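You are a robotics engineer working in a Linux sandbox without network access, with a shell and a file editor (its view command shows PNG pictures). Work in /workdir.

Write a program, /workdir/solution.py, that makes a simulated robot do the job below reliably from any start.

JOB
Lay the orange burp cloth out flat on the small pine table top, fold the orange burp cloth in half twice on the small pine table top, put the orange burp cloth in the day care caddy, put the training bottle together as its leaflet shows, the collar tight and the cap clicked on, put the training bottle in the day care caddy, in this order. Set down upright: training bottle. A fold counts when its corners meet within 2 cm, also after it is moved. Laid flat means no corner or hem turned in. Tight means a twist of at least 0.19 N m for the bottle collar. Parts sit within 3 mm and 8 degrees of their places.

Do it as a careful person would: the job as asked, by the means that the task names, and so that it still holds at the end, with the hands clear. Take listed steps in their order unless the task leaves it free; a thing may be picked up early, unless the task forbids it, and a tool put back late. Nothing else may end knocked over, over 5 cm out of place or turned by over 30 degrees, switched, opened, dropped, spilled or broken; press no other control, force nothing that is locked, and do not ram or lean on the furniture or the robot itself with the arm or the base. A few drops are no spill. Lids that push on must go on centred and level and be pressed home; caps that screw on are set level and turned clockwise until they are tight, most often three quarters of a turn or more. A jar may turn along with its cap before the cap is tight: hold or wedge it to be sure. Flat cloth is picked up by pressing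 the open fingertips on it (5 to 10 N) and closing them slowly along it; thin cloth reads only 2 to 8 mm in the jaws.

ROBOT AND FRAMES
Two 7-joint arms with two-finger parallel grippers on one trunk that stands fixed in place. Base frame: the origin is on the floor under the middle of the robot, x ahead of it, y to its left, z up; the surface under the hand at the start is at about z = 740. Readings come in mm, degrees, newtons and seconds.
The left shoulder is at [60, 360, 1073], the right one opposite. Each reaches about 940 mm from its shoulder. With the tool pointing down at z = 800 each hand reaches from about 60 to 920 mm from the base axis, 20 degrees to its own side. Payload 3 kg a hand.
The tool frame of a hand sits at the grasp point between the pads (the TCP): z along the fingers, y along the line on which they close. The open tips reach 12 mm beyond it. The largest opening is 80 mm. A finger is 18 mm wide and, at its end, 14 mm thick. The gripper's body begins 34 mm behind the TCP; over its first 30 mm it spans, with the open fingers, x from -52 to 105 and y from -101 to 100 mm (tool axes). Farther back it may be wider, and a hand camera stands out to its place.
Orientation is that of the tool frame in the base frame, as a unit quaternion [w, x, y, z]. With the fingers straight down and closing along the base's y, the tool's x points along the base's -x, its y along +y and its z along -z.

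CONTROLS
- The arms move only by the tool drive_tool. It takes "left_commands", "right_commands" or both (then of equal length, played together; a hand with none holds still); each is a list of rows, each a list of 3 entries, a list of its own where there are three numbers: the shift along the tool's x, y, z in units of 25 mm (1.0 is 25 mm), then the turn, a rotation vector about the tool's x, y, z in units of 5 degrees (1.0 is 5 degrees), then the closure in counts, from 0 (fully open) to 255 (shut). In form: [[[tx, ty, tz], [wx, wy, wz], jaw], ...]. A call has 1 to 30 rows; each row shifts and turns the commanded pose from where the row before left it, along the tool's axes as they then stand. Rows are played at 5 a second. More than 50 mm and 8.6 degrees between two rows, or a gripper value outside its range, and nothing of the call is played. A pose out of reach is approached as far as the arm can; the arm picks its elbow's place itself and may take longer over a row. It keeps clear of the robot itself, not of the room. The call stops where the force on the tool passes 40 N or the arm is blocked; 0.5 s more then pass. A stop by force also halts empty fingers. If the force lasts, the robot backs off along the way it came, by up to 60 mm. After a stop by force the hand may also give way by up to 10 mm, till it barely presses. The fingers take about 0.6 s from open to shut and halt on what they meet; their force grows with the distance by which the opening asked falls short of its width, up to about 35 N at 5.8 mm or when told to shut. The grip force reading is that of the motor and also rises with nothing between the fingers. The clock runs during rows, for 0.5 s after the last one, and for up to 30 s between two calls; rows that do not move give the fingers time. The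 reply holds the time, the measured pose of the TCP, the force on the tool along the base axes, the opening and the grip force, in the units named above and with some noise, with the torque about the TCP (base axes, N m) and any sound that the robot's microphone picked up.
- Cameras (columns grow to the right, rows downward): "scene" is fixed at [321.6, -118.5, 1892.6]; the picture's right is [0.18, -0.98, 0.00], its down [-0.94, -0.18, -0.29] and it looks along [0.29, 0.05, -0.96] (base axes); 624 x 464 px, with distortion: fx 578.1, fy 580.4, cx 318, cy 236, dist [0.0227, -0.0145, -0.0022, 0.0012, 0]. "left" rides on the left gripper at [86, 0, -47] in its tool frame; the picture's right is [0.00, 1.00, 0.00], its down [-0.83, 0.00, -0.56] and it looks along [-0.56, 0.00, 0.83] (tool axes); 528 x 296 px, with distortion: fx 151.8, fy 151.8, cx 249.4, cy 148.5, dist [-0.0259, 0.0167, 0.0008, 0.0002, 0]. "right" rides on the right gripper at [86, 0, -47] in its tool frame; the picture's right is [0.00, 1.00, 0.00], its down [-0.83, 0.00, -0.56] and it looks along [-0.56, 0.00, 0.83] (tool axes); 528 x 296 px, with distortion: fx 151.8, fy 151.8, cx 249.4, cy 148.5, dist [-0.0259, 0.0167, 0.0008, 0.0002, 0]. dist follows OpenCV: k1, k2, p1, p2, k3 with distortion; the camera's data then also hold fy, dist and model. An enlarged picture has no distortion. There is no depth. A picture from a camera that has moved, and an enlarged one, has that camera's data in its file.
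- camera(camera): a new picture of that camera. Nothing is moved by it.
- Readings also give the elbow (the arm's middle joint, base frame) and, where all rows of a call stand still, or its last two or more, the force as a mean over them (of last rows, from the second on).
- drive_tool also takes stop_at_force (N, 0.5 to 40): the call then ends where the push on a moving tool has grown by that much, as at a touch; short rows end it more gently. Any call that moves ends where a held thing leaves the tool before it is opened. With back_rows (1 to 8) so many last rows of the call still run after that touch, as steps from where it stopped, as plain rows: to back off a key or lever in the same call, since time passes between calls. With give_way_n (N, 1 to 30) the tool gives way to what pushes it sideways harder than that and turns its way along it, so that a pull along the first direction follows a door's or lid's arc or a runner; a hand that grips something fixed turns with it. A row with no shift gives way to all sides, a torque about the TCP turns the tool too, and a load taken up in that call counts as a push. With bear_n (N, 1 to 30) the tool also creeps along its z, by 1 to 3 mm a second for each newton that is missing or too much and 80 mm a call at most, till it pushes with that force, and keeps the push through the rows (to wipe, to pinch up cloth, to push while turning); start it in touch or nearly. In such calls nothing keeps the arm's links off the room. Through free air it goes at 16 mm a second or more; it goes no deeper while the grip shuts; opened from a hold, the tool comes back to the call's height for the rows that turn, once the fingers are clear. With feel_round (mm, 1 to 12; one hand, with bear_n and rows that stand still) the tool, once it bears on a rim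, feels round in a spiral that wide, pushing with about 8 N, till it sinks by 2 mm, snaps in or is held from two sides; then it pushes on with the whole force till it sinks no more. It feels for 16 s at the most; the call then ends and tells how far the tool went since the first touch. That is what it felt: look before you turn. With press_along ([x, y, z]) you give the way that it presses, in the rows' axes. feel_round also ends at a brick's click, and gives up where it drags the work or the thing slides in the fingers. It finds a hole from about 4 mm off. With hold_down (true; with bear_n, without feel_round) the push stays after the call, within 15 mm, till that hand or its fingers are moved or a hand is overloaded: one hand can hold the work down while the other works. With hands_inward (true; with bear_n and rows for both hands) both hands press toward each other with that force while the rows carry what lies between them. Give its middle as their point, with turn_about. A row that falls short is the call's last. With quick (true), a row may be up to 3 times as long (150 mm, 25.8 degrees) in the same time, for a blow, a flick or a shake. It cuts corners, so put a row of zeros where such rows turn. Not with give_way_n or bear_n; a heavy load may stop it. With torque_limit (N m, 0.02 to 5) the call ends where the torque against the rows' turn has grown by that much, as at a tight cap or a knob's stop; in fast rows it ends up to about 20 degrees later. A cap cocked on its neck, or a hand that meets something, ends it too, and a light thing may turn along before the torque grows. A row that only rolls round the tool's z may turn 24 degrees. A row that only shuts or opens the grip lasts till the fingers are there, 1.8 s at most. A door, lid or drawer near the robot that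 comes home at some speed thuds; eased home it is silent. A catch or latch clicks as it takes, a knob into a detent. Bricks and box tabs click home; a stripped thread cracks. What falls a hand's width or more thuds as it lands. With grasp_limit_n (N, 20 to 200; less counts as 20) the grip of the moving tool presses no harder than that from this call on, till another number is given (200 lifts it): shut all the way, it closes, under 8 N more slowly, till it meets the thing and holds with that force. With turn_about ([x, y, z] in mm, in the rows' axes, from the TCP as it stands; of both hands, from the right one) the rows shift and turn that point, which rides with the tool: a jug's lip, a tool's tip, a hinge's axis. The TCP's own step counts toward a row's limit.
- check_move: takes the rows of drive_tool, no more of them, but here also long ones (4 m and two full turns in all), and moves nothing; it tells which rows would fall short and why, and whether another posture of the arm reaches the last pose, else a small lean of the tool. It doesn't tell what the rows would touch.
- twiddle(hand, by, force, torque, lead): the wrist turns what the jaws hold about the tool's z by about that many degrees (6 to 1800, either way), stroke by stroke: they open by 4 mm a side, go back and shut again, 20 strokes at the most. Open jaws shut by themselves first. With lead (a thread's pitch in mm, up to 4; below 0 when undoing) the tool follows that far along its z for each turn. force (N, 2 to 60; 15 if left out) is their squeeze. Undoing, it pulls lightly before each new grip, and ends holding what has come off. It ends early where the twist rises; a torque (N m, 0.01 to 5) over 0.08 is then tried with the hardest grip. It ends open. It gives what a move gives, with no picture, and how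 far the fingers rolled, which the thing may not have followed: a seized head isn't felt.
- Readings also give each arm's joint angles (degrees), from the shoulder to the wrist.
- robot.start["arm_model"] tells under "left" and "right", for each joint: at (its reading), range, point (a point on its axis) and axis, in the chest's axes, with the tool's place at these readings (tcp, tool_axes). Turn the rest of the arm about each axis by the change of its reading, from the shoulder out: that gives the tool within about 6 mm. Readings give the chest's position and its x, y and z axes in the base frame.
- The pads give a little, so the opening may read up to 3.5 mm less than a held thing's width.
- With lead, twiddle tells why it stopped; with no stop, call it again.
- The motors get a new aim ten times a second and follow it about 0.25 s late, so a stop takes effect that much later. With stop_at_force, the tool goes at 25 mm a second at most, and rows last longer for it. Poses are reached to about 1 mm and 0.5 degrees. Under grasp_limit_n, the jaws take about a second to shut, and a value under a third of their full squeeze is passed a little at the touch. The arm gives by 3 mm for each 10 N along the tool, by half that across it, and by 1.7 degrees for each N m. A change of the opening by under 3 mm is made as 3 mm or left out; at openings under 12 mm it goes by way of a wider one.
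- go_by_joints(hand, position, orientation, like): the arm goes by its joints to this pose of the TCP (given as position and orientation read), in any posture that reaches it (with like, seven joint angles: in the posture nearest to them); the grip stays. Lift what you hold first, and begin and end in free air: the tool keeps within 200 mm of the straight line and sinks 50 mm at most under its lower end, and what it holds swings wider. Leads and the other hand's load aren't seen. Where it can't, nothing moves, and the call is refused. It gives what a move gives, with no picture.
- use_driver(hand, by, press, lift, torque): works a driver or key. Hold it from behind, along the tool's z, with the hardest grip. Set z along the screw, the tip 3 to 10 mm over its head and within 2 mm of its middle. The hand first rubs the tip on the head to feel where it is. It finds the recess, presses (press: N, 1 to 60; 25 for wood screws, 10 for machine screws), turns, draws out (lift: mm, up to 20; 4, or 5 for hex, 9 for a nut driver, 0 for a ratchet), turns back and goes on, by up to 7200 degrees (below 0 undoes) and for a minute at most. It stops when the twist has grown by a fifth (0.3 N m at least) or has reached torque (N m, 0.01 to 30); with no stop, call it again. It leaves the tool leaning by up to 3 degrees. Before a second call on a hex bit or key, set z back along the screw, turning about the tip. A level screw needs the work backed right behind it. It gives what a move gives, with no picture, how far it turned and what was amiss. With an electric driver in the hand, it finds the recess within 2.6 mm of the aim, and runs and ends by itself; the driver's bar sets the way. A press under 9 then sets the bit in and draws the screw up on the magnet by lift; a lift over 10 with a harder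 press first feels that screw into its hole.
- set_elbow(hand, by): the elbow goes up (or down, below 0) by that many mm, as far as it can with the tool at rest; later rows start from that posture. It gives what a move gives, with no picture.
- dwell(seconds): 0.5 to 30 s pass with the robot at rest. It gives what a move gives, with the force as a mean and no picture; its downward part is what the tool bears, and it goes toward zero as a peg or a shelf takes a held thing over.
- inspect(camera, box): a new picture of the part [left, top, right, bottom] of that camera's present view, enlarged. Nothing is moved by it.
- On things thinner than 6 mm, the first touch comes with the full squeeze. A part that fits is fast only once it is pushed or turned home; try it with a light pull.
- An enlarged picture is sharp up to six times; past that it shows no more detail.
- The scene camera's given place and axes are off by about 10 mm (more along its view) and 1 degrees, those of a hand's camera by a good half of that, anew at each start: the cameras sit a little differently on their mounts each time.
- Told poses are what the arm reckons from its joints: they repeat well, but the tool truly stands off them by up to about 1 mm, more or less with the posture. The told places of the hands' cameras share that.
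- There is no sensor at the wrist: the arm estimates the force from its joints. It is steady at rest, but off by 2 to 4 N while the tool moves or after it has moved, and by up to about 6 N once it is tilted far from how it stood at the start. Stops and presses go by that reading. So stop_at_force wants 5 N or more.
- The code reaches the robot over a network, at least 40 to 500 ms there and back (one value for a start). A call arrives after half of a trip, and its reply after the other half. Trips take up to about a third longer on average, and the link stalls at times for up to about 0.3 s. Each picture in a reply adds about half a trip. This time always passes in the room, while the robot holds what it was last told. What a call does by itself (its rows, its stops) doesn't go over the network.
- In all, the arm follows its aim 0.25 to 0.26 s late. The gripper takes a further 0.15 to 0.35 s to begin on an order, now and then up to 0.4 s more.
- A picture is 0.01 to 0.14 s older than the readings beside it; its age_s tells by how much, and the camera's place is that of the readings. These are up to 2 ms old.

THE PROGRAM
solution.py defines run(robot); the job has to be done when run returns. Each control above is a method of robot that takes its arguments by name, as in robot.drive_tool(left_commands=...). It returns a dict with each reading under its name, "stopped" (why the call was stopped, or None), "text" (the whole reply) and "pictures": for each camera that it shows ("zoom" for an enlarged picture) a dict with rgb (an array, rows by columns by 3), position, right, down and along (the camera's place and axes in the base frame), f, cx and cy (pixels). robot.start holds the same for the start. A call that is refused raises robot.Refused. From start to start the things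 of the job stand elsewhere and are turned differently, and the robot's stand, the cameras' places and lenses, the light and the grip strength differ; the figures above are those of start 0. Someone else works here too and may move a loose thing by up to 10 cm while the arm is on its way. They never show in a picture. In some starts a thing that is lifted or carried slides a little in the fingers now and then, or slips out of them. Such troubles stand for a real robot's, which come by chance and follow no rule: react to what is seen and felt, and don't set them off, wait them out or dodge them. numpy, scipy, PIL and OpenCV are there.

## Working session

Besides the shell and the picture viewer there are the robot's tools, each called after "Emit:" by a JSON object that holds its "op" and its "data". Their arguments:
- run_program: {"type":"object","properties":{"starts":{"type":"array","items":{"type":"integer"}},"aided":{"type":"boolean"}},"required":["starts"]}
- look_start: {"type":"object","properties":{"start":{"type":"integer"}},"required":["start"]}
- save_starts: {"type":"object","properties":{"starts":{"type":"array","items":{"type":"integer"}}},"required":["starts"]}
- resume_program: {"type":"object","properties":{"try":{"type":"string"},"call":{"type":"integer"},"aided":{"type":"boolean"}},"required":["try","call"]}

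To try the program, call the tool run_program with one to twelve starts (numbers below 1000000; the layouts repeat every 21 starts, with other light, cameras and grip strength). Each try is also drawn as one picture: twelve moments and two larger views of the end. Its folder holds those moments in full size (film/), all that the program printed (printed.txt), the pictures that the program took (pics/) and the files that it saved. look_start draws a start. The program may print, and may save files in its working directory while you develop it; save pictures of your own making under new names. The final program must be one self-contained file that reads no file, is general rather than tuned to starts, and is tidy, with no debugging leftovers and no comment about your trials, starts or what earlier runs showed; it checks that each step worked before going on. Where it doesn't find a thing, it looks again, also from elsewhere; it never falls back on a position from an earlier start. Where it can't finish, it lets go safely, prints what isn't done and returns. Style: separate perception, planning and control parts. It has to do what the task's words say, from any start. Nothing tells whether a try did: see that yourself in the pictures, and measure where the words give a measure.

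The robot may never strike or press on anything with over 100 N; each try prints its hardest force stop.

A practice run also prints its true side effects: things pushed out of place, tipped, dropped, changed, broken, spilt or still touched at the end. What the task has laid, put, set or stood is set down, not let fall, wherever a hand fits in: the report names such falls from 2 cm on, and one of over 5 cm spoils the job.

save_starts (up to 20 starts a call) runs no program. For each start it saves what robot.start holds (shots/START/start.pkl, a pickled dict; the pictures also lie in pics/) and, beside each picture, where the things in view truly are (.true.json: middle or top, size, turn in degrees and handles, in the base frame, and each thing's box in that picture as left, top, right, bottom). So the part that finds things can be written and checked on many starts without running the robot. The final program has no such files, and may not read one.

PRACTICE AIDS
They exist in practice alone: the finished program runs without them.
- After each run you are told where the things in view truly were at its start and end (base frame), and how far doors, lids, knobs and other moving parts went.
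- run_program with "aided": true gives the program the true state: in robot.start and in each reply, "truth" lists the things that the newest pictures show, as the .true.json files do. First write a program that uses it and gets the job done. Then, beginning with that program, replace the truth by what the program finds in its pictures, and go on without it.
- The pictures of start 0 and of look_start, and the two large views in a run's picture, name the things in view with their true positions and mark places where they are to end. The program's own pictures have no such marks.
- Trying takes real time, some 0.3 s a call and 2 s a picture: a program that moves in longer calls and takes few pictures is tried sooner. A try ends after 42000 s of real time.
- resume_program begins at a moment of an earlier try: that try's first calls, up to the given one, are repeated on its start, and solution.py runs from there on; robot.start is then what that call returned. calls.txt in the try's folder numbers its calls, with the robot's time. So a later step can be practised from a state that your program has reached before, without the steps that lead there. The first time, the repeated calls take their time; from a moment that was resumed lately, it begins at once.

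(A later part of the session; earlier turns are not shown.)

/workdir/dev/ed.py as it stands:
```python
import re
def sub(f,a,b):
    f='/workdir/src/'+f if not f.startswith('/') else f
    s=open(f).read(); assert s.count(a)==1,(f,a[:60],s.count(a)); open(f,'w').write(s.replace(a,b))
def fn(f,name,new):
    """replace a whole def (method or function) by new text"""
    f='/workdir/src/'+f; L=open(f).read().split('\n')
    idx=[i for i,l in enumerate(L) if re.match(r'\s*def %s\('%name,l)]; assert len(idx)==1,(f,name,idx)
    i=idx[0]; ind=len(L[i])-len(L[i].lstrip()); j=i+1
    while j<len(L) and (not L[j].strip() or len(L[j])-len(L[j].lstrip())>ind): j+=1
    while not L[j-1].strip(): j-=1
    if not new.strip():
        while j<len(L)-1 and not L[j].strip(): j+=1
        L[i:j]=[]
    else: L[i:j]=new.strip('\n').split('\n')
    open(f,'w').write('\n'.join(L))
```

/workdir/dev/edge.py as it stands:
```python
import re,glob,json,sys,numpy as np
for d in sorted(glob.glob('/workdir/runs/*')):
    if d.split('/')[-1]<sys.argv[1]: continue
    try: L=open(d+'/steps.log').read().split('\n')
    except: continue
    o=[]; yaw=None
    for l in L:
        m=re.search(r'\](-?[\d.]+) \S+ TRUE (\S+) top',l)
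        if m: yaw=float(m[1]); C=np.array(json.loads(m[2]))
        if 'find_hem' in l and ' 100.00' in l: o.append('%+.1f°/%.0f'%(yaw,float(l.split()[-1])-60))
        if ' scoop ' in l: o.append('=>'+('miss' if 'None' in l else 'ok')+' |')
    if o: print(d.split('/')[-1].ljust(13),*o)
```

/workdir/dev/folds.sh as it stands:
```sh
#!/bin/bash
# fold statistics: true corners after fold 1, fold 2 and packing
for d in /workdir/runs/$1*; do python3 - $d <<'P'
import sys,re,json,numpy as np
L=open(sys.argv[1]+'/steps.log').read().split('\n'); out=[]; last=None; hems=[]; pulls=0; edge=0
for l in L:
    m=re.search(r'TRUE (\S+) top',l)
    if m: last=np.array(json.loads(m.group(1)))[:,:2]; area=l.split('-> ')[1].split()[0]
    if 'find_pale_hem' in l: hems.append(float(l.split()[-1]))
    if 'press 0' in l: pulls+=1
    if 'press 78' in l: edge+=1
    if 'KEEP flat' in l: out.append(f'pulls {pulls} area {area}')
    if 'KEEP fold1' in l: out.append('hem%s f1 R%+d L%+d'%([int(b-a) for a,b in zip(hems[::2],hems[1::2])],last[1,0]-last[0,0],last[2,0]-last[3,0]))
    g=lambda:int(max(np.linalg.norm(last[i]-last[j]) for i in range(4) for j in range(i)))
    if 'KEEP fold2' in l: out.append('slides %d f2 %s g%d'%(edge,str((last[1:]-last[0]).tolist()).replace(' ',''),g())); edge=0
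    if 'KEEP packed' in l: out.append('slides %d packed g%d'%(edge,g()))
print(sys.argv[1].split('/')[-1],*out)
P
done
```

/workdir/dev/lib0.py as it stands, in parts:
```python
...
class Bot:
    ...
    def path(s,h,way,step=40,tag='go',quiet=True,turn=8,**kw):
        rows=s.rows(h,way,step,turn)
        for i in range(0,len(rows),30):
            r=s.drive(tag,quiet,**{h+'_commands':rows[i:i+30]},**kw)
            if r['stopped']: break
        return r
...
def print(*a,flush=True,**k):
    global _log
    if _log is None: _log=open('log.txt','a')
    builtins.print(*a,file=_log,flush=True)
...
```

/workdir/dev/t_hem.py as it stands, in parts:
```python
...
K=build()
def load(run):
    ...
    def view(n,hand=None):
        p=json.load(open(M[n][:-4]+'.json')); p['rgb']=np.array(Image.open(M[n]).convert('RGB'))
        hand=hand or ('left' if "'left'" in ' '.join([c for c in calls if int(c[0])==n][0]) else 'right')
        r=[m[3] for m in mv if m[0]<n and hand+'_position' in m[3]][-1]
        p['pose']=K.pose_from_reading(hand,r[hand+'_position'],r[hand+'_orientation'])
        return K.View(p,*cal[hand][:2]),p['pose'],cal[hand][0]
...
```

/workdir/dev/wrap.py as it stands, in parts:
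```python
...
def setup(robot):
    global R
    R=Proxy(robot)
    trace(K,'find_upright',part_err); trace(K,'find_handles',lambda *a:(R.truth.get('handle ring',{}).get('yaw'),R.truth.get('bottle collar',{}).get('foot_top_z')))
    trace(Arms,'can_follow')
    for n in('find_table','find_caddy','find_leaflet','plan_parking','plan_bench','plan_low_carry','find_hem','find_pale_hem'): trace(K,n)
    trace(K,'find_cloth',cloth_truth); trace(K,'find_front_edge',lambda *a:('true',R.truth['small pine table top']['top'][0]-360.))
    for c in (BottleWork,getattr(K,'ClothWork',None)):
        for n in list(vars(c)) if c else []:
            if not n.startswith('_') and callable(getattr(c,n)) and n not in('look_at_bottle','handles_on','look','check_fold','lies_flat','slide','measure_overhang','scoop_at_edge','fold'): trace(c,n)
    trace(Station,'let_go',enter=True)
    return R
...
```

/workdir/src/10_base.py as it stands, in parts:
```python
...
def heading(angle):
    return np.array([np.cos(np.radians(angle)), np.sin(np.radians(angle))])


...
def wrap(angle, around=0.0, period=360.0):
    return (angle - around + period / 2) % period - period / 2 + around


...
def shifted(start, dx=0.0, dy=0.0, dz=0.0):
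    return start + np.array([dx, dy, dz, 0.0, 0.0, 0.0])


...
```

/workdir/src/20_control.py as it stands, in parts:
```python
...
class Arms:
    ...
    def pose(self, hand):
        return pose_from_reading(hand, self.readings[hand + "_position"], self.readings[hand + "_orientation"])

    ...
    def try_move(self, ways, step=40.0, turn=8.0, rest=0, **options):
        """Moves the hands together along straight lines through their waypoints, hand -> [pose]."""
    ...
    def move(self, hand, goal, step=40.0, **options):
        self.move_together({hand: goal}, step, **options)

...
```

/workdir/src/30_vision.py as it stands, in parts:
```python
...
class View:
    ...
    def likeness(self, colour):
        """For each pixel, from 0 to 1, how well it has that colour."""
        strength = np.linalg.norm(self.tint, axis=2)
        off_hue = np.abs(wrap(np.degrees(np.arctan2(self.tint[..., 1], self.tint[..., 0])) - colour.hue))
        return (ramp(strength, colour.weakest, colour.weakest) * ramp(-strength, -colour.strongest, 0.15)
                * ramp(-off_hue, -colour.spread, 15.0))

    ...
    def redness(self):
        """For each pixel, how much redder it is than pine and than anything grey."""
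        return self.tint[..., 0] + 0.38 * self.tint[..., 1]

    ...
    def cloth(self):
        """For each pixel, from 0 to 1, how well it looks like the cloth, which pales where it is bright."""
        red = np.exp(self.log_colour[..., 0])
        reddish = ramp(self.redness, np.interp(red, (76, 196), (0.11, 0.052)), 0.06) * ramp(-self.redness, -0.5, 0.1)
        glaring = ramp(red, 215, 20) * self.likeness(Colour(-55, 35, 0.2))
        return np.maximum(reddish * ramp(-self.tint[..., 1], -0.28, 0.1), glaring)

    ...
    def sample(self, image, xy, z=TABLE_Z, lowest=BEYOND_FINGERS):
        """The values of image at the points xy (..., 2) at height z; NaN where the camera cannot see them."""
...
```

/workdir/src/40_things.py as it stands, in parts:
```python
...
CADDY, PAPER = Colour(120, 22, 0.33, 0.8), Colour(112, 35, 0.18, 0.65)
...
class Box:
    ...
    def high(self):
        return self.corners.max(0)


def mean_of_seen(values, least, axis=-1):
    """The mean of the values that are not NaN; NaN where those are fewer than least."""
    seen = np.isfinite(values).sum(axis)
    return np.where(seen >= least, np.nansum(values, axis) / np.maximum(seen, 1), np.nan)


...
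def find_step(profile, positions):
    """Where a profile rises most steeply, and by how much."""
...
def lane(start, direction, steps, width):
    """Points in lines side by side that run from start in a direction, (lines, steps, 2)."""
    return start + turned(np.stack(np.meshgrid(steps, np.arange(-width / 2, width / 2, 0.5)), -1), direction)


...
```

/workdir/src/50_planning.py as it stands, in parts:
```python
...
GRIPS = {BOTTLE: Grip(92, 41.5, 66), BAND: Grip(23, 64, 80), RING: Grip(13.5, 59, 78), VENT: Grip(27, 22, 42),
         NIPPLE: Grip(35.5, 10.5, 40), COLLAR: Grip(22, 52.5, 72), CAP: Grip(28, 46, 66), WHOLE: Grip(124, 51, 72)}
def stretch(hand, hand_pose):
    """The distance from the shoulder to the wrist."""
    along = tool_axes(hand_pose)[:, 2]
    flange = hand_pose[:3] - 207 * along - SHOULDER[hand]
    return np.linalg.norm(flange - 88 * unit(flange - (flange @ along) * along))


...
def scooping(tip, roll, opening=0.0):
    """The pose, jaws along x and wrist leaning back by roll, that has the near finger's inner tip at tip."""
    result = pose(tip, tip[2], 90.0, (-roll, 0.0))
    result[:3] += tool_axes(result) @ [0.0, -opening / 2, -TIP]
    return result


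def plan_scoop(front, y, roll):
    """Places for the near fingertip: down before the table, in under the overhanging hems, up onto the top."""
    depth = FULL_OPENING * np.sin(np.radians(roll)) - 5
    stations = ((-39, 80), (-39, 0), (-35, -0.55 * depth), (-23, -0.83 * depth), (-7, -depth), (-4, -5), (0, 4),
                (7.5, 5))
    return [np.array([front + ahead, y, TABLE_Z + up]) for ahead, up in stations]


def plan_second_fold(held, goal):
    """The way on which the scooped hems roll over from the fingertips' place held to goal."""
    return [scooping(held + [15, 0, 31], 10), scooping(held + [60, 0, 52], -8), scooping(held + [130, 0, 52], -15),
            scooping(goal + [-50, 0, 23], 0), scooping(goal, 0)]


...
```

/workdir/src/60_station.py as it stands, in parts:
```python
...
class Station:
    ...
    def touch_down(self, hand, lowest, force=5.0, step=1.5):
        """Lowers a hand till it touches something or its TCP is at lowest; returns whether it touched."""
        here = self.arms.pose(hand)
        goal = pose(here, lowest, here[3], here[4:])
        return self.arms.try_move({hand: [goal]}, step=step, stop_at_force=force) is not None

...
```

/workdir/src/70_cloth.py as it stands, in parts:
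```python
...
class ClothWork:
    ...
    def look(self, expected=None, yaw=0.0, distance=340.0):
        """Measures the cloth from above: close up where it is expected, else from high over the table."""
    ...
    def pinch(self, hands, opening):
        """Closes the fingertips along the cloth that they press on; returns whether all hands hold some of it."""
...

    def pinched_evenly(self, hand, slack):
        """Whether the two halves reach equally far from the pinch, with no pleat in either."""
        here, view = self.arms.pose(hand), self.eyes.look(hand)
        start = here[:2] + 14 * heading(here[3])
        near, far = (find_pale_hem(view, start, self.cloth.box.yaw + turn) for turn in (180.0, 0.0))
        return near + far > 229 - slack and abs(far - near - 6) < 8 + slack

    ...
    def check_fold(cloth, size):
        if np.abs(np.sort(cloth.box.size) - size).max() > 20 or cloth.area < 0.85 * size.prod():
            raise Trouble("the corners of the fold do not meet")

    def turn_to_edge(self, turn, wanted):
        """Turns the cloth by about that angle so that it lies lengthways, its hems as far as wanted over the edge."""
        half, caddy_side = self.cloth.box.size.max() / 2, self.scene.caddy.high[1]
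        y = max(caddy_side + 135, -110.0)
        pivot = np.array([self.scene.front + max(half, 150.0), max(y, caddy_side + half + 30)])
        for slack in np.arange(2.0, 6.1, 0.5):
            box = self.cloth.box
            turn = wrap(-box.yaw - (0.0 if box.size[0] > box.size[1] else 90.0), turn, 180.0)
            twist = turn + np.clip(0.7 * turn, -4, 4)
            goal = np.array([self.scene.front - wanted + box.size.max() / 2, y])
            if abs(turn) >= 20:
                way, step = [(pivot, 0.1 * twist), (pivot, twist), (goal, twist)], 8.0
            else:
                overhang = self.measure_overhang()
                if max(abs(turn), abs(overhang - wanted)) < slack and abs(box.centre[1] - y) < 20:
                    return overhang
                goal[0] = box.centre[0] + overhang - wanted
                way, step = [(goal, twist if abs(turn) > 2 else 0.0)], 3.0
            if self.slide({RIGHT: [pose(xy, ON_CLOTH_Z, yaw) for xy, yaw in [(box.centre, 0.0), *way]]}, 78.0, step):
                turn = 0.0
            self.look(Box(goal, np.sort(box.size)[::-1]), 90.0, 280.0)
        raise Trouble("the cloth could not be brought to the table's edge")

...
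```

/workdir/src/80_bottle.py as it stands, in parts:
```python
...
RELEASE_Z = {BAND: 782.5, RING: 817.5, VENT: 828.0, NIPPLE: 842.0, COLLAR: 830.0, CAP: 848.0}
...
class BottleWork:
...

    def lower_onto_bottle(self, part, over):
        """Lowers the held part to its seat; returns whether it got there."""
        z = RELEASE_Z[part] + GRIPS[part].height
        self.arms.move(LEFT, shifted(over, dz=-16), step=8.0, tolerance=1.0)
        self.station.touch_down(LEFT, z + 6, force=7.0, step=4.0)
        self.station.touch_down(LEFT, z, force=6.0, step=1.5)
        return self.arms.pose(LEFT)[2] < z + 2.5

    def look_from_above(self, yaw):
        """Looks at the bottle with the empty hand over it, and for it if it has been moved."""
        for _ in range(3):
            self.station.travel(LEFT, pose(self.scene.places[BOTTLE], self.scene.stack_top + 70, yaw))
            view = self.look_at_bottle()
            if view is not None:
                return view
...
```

View /workdir/view/a.jpg

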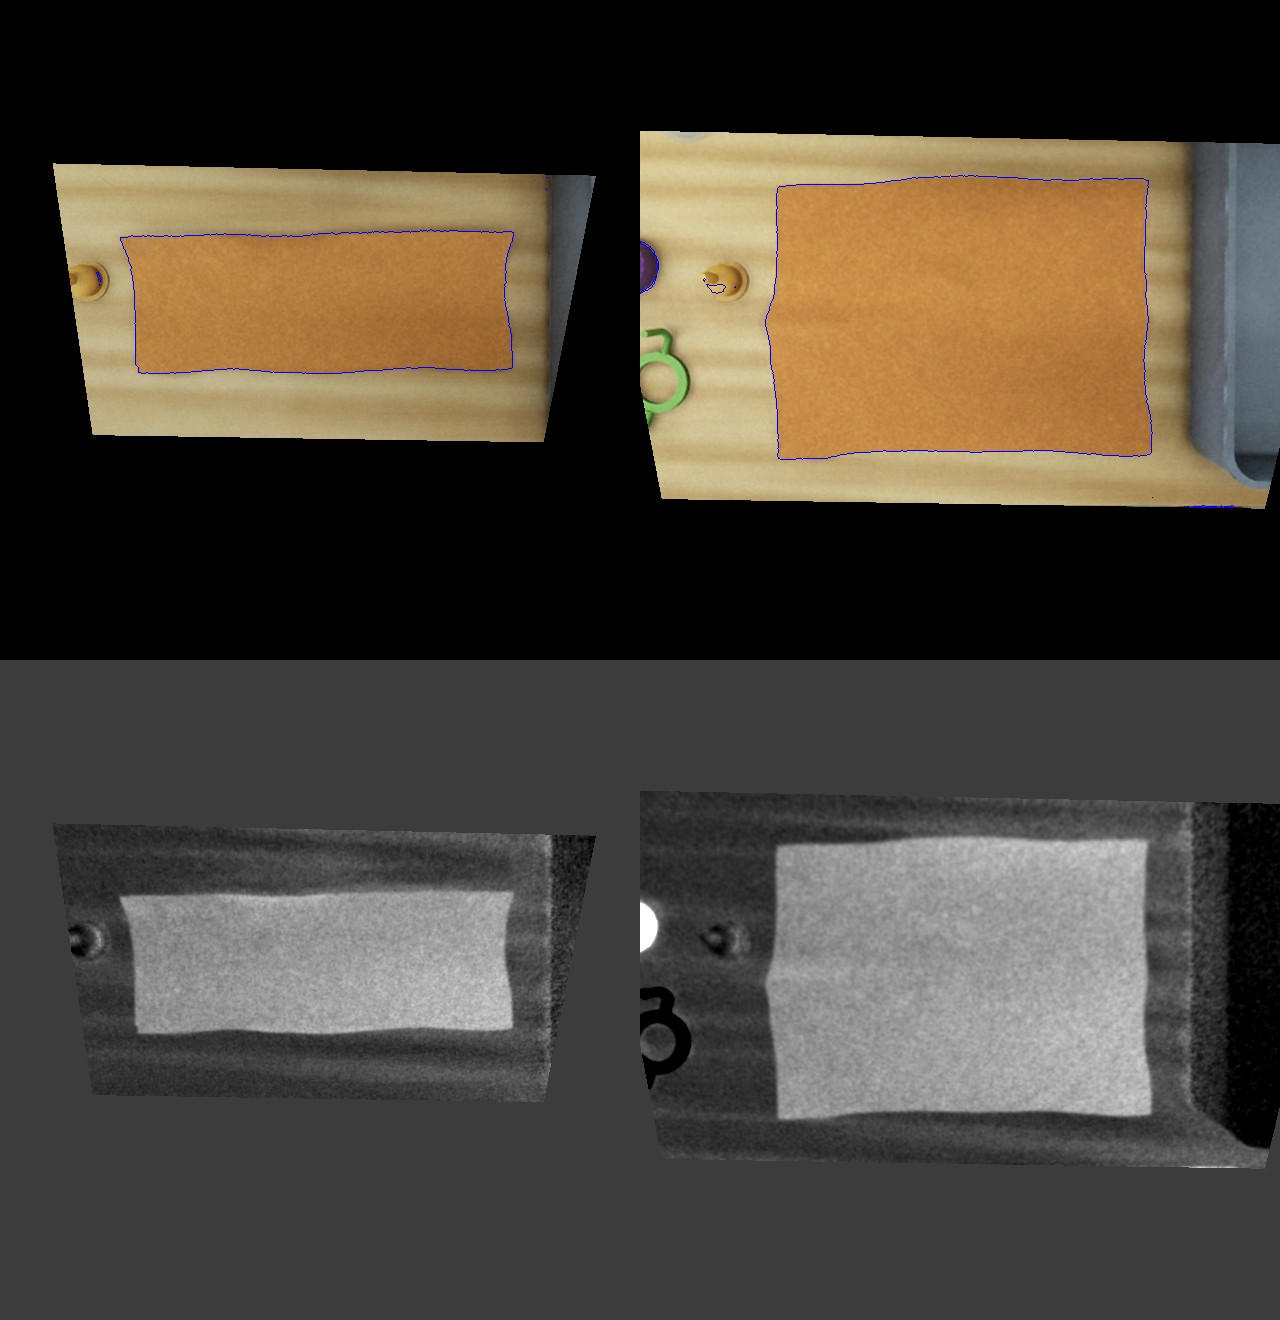

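```bash
cd /workdir; grep -h "lower_onto_bottle" runs/1*/steps.log | awk '{print $3,$4,$NF}' | sed 's/\[[^ ]*//' | sort | uniq -c; python - <<'E'
import sys; sys.path.insert(0,'dev')
from t_hem import *
for z in (848,870,894,944):
    for roll in (25,19): print(z,roll,round(K.stretch('right',K.pose((242,-124),z,90,(-roll,0)))),end=' | ')
print()
L=load('116_start226')
for n in (172,222,346):
    v,P,_=L(n,'right'); st=P[:2]+14*K.heading(P[3]); steps=np.arange(30.,150.)
    for d in (180,0):
        s=K.mean_of_seen(v.sample(v.redness.clip(-.03,.17),K.lane(st,d,steps,16.),742,2.0),8,axis=0); print(n,d,(s[::3]*100).round().astype(int))
E
grep -h " scoop \|can_follow" runs/1*start228/steps.log | cut -c1-110 | tail; grep -B1 -A6 "turn_to_edge" runs/112_start228/calls.log | cut -c1-150 | head -20
```

```text
     23 air vent True
     23 cap  True
      6 collar  False
     23 collar  True
      6 handle ring False
     23 handle ring True
     24 name band True
     23 nipple  True
848 25 175 | 848 19 180 | 870 25 170 | 870 19 176 | 894 25 167 | 894 19 175 | 944 25 173 | 944 19 183 | 
172 180 [10  9 10  7  6  5  4  4  3  2  2  2  2  2  3  2  2  2  2  2  2  2  2  2  2  2  2  2  1 -2 -2 -2 -2 -2 -2 -2 -2 -2 -2 -2]
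172 0 [                  13                   12                   12                   11                    9                    5                    4                    5                    3                    2
                    3                    2                    1                    2                    2                    2                    2                    2                    2                    2
                    2                    2                    2                    1                    1                    1                    2                    1                    1                    0
                    0                   -2                   -3                   -3                   -3                   -3                   -3                   -3                   -3 -9223372036854775808]
222 180 [ 0  1  0 -2 -3 -1 -2 -3 -3 -3 -3 -3 -3 -3 -3 -3 -3 -3 -3 -3 -3 -3 -3 -3 -3 -3 -3 -3 -3 -3 -3 -3 -3 -3 -3 -3 -3 -3 -3 -3]
222 0 [                  -2                   -1                   -1                    1                    0                    1                   -2                   -3                   -3                   -3
                   -3                   -3                   -3                   -3                   -3                   -3                   -3                   -3                   -3                   -3
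                   -3                   -3                   -3                   -3                   -3                   -3                   -3                   -3                   -3                   -3
                   -3                   -3                   -3                   -3                   -3                   -3                   -3                   -3                   -3 -9223372036854775808]
346 180 [ 9  8  7  7  7  7  7  6  7  7  7  8  8  8  8  7  8  8  8  8  8  7  8  8  7  7  7  5 -1 -1 -2 -1 -1 -1 -1 -2 -1 -2 -2 -1]
346 0 [                  10                    9                    9                    9                    9                    9                    9                    9                    9                    9
                    9                    8                    8                    9                    8                    8                    7                    7                    8                    7
                    7                    6                    6                    7                    7                    6                    7                    5                    3                    2
                    1                   -3                   -3                   -3                   -3                   -3                   -2                   -2                   -2 -9223372036854775808]
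273 can_follow right ([241.6 -82.9 844.4  90.  -19.    0. ] [241.6 -82.9 764.4  90.  -19.    0. ] [245.6 -82.9
276 scoop -82.89 -> [258.2 -82.9 745. ]
256 can_follow right ([ 238.  -118.8  847.8   90.   -25.     0. ] [ 238.  -118.8  767.8   90.   -25.     0. ] 
258 can_follow right ([ 239.4 -118.8  846.1   90.   -22.     0. ] [ 239.4 -118.8  766.1   90.   -22.     0. ] 
260 can_follow right ([ 240.7 -118.8  844.4   90.   -19.     0. ] [ 240.7 -118.8  764.4   90.   -19.     0. ] 
263 scoop 249.81 -118.83 -> [ 257.3 -118.8  745. ]
322 can_follow right ([238.2 -89.2 847.8  90.  -25.    0. ] [238.2 -89.2 767.8  90.  -25.    0. ] [242.2 -89.2
324 can_follow right ([239.6 -89.2 846.1  90.  -22.    0. ] [239.6 -89.2 766.1  90.  -22.    0. ] [243.6 -89.2
326 can_follow right ([240.9 -89.2 844.4  90.  -19.    0. ] [240.9 -89.2 764.4  90.  -19.    0. ] [244.9 -89.2
329 scoop 250.00 -89.16 -> [257.5 -89.2 745. ]<stdin>:10: RuntimeWarning: invalid value encountered in cast
```

```bash
cd /workdir; python - <<'E'
import sys; sys.path.insert(0,'dev')
from t_hem import *
L=load('116_start226'); ims=[]
for n,h in ((171,'left'),(172,'right'),(222,'right'),(346,'right')):
    v,P,_=L(n,h); ims.append(v.rgb.astype(np.uint8)); print(P,v.wood)
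Image.fromarray(np.vstack([np.hstack(ims[:2]),np.hstack(ims[2:])])).save('view/a.jpg',quality=92)
E
grep -l "lower_onto_bottle collar.*False" runs/1*/steps.log; grep -h -B3 "lower_onto_bottle collar.*False" runs/116*/calls.log | cut -c1-140 | head -20;  grep -E "^(25[2-9]|260) " runs/111_start228/calls.log | cut -c1-230
```

```text
[539.7 104.4 753.3 -89.8  -0.2   0.1] [ 0.1 -0.3]
[ 541.4 -233.5  755.6   90.5   -0.4   15.3] [ 0.1 -0.3]
[ 539.  -236.4  755.6   90.1    0.1   15.5] [ 0.1 -0.3]
[ 539.7 -234.6  755.7   91.1   -0.7   16.3] [ 0.1 -0.3]
runs/109_start217/steps.log
runs/115_start229/steps.log
runs/116_start217/steps.log
418 641.1 drive_tool  l[1] [456.7, -0.8, 905.3] F[1.0, 0.5, -0.7] Tz-0.08 w52.8 g17.5 E[107, 192, 1349] ["left joints allow a turn about the
419 644.6 drive_tool {'stop_at_force': 7.0} l[12] [456.5, -1.3, 859.1] F[2.0, 1.2, -0.9] Tz0.08 w52.8 g17.3 E[113, 163, 1327] ["left joints 
420 645.8 drive_tool {'stop_at_force': 6.0} l[5] [456.6, -1.2, 859.0] F[1.4, 0.7, -0.1] Tz0.06 w52.8 g17.5 E[113, 163, 1327] ["left joints a
# lower_onto_bottle collar [456.9  -0.9 921.   62.7   0.    0. ] -> False
--
447 692.9 drive_tool  l[2] [456.3, -0.5, 905.2] F[2.0, 0.6, -0.6] Tz0.12 w52.8 g17.6 E[59, 143, 1316] ["left joints allow a turn about the t
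448 696.2 drive_tool {'stop_at_force': 7.0} l[12] [457.3, -1.2, 860.0] F[1.5, 0.6, -2.1] Tz0.01 w52.8 g18.2 E[70, 121, 1295] ["left joints a
449 697.6 drive_tool {'stop_at_force': 6.0} l[6] [457.2, -1.2, 858.6] F[1.2, 0.2, -1.0] Tz-0.02 w52.8 g17.9 E[70, 120, 1295] ["left joints a
# lower_onto_bottle collar [456.9  -0.4 921.   62.7   0.    0. ] -> False
252 433.7 drive_tool  r[2] [270.0, -49.1, 893.9] F[0.5, 0.6, 0.0] Tz0.09 w80.0 g0.1 E[98, -291, 1390] J[59, -1, 1, 147, -14, 54, -20] ["right joints allow a turn about the tool's z of: [130.0, -180.0]"]
253 None inspect {'camera': 'right', 'box': [93, 6, 436, 198]} 
254 438.4 drive_tool  r[5] [242.2, -118.9, 893.7] F[-0.9, -0.7, -0.9] Tz0.31 w80.0 g0.1 E[-256, -327, 1147] J[9, -76, 94, 174, 84, 51, -71] ["right joints allow a turn about the tool's z of: [190.0, -130.0]"]
255 439.7 drive_tool  r[2] [241.5, -119.0, 848.5] F[-1.8, -0.8, 0.9] Tz0.34 w80.0 g0.1 E[-253, -299, 1144] J[3, -73, 106, 171, 95, 47, -73] ["right joints allow a turn about the tool's z of: [190.0, -140.0]"]
256 None check_move  
257 441.1 drive_tool  r[1] [243.7, -118.5, 846.6] F[0.1, 1.0, -0.3] Tz0.28 w80.0 g0.1 E[-248, -284, 1149] J[1, -72, 104, 171, 96, 49, -77] ["right joints allow a turn about the tool's z of: [190.0, -130.0]"]
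258 None check_move  
259 442.6 drive_tool  r[1] [244.6, -118.5, 844.0] F[0.1, -0.3, -0.4] Tz0.28 w80.0 g0.1 E[-243, -272, 1155] J[-1, -72, 102, 170, 95, 50, -79] ["right joints allow a turn about the tool's z of: [190.0, -130.0]"]
260 None check_move  
```

View /workdir/view/a.jpg

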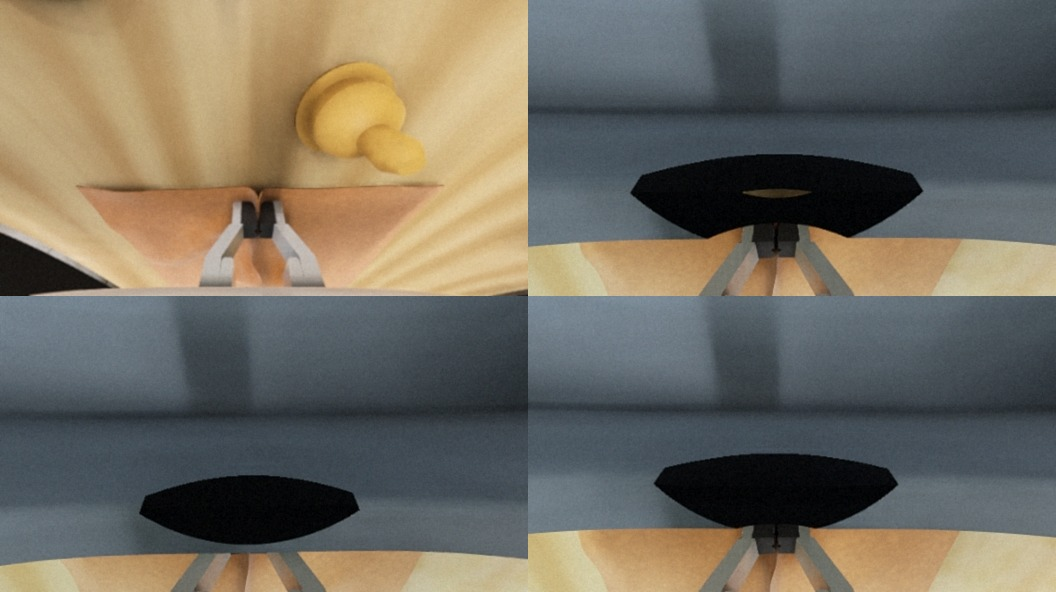

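```bash
cd /workdir; python - <<'E'
import sys; sys.path.insert(0,'dev')
from ed import *
fn('40_things.py','find_pale_hem','''
def find_halves(view, pinch, direction):
    """How far the cloth reaches back and ahead from a pinching hand's pose, in a lane that the caddy does not hide."""
    steps = np.arange(70.0, 150.0)
    for inset in (14, 22, 30, 38):
        lanes = np.array([lane(pinch[:2] + inset * heading(pinch[3]), direction + turn, steps, 16.0)
                          for turn in (180.0, 0.0)])
        if np.nan_to_num(view.sample(view.likeness(CADDY), lanes, TABLE_Z + 2, WHOLE_PICTURE)).mean() < 0.03:
            break
    seen = view.sample(view.redness.clip(-0.03, 0.17), lanes, TABLE_Z + 2, WHOLE_PICTURE)
    return [find_step(-profile, steps)[0] for profile in mean_of_seen(seen, 8, axis=1)]
''')
fn('70_cloth.py','pinched_evenly','''
    def pinched_evenly(self, hand, slack):
        """Whether the two halves reach equally far from the pinch, with no pleat in either."""
        near, far = find_halves(self.eyes.look(hand), self.arms.pose(hand), self.cloth.box.yaw)
        return near + far > 229 - slack and abs(far - near - 6) < 8 + slack
''')
sub('70_cloth.py','if np.abs(np.sort(cloth.box.size) - size).max() > 20 or','if (np.abs(np.sort(cloth.box.size) - size) > 0.03 * size + 19).any() or')
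sub('/workdir/dev/wrap.py',"'find_pale_hem'","'find_halves'")
fn('80_bottle.py','lower_onto_bottle','''
    def lower_onto_bottle(self, part, over):
        """Lowers the held part to its seat, trying a little aside where it catches; returns whether it got there."""
        z, start_z = RELEASE_Z[part] + GRIPS[part].height, over[2] - 16
        for radius, angle in [(0.0, 0.0), *product((1.2, 2.2), (0, 180, 60, 240, 120, 300))]:
            self.arms.move(LEFT, pose(over[:2] + radius * heading(angle), start_z, over[3]), step=8.0, tolerance=1.0)
            if not self.station.touch_down(LEFT, z + 6, force=7.0, step=4.0):
                self.station.touch_down(LEFT, z, force=6.0, step=1.5)
            if self.arms.pose(LEFT)[2] < z + 2.5:
                return True
            self.arms.try_move({LEFT: [shifted(self.arms.pose(LEFT), dz=5)]}, step=5.0)
            start_z = self.arms.pose(LEFT)[2]
        return False
''')
sub('50_planning.py','''def plan_second_fold(held, goal):''','''def plan_edge_place(scene):
    """The y at which the cloth is scooped off the front edge: clear of the caddy and not too near the shoulder."""
    for y in np.arange(max(scene.caddy.high[1] + 135, -110.0), 0.0, 10.0):
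        if stretch(RIGHT, scooping(plan_scoop(scene.front, y - 15, 25.0)[0], 25.0, FULL_OPENING)) > 215:
            break
    return y


def plan_second_fold(held, goal):''')
sub('70_cloth.py',"y = max(caddy_side + 135, -110.0)","y = plan_edge_place(self.scene)")
from t_hem import *
import types
for fr in (250,300,350,400,450):
    for cs in (-340,-290,-240):
        sc=types.SimpleNamespace(front=fr,caddy=types.SimpleNamespace(high=[0,cs])); y=K.plan_edge_place(sc); print(fr,cs,y,round(K.stretch('right',K.scooping(K.plan_scoop(fr,y-15,25.)[0],25.,80.))),end=' | ')
print()
for d in sorted(glob.glob('runs/11[356]*')):
    run=d[5:]
    try: L=load(run)
    except: continue
    o=[]; ls=open(d+'/steps.log').read().split('\n')
    for i,l in enumerate(ls):
        if 'pinched_evenly' in l and 'pale' in ls[i-1]:
            n,_,h=l.split()[:3]; v,P,_=L(int(n),h); dr=float(ls[i-1].split()[-3]); a,b=K.find_halves(v,P,dr); a0,b0=float(ls[i-2].split()[-1]),float(ls[i-1].split()[-1])
            o.append('%s %.0f/%.0f'%(h[0],a,b)+('(was %.0f/%.0f)'%(a0,b0) if abs(a-a0)+abs(b-b0)>1 else ''))
    print(run,*o)
E
```

```text
250 -340 -60.0 218 | 250 -290 -60.0 218 | 250 -240 -55.0 223 | 300 -340 -80.0 222 | 300 -290 -80.0 222 | 300 -240 -85.0 218 | 350 -340 -110.0 228 | 350 -290 -110.0 228 | 350 -240 -105.0 232 | 400 -340 -110.0 263 | 400 -290 -110.0 263 | 400 -240 -105.0 266 | 450 -340 -110.0 301 | 450 -290 -110.0 301 | 450 -240 -105.0 304 | 
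113_start217 l 115/118 r 114/122
113_start218 l 116/120 r 114/120
113_start223 l 116/120 r 115/122
113_start227 l 115/121 r 113/122
115_start222 l 116/119 r 115/119
115_start224 l 115/119 r 114/120
115_start225
115_start226 l 115/120 r 115/120
115_start229 l 115/119 r 113/119
115_start233 l 118/117 r 116/121
115_start238 l 115/121 r 114/119
115_start239 l 115/121 r 117/119
115_start242 l 113/122 r 115/118
115_start251 l 116/123 r 113/120
116_start217 l 114/120 r 113/124
116_start218 l 116/121 r 117/119
116_start219 l 115/118 r 112/122
116_start224 l 115/121 r 113/121
116_start225 l 118/117 r 114/119
116_start226 l 115/118 r 114/123(was 114/44) l 114/117 r 113/122(was 48/47) l 113/119 r 111/123(was 39/39) l 114/119 r 111/122(was 112/121)
116_start231 l 113/120 r 114/119
116_start232 l 113/123 r 114/121
116_start235 l 116/117 r 113/120
116_start236 l 115/121 r 113/120
116_start238 l 115/121 r 116/118
116_start251 l 115/124 r 113/119
```

```bash
cd /workdir; python - <<'E'
import sys; sys.path.insert(0,'dev')
from ed import *
sub('70_cloth.py','> 0.03 * size + 19).any()','> np.maximum(0.085 * size, 20)).any()')
E
dev/folds.sh 116 | cut -c1-200; python dev/edge.py 116
```

```text
116_start217 pulls 3 area 0.980 hem[6, 11] f1 R+12 L+9 slides 2 f2 [[2,10],[-7,9],[8,4]] g15 slides 2 packed g14
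116_start218 pulls 3 area 0.975 hem[5, 2] f1 R+2 L+7 slides 2 f2 [[-1,0],[-7,10],[1,6]] g12 slides 1 packed g14
116_start219 pulls 4 area 0.972 hem[2, 10] f1 R+2 L+3 slides 3 f2 [[1,0],[-12,-6],[4,-7]] g16 slides 1 packed g15
116_start224 pulls 4 area 0.976 hem[5, 8] f1 R+3 L+7 slides 2 f2 [[2,2],[-11,8],[0,3]] g14 slides 2 packed g13
116_start225 pulls 3 area 0.969 hem[0, 4] f1 R+2 L+7 slides 2 f2 [[4,1],[-5,6],[10,0]] g16 slides 2 packed g15
116_start226 pulls 3 area 0.977 pulls 3 area 0.977 pulls 4 area 0.994 pulls 5 area 0.993 pulls 7 area 1.005
116_start231 pulls 2 area 0.978 hem[6, 5] f1 R+5 L+5 slides 3 f2 [[-2,4],[-1,6],[2,-1]] g7 slides 1 packed g7
116_start232 pulls 4 area 0.982 hem[9, 6] f1 R+3 L+8 slides 3 f2 [[1,2],[-5,6],[8,1]] g13 slides 3 packed g12
116_start235 pulls 4 area 0.971 hem[1, 6] f1 R+3 L+6 slides 3 f2 [[2,2],[-12,5],[4,1]] g16 slides 2 packed g17
116_start236 pulls 3 area 0.975 hem[6, 7] f1 R+4 L+5
116_start238 pulls 3 area 0.975 hem[5, 2] f1 R+4 L+7 slides 2 f2 [[2,3],[-1,4],[12,-3]] g14 slides 1 packed g13
116_start251 pulls 3 area 0.978 hem[8, 6] f1 R+5 L+5 slides 2 f2 [[1,4],[-10,4],[5,0]] g15 slides 1 packed g15
116_start217  +3.1°/8 +1.0°/11 =>ok | -7.6°/25 +0.4°/21 =>ok |
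116_start218  +0.0°/9 +0.0°/12 =>ok | +2.1°/19 =>ok |
116_start219  +3.1°/10 +0.6°/11 +0.8°/13 =>ok | +1.7°/18 =>ok |
116_start224  +2.9°/6 -0.3°/12 =>ok | -4.5°/22 +1.1°/22 =>ok |
116_start225  +0.2°/5 -0.3°/12 =>ok | +4.0°/21 -2.4°/21 =>ok |
116_start231  -0.7°/6 -1.4°/11 -1.8°/14 =>ok | +0.0°/18 =>ok |
116_start232  +1.3°/6 +1.0°/11 +1.0°/13 =>ok | -4.7°/24 -1.0°/23 -1.3°/20 =>ok |
116_start235  +2.8°/5 -0.3°/10 -0.5°/11 =>ok | +0.0°/23 -0.4°/21 =>ok |
116_start236  +3.1°/6 -0.5°/12 =>ok |
116_start238  +2.0°/6 +1.1°/11 =>ok | -1.2°/22 =>ok |
116_start251  +3.5°/2 -0.5°/11 =>ok | +1.3°/20 =>ok |
```

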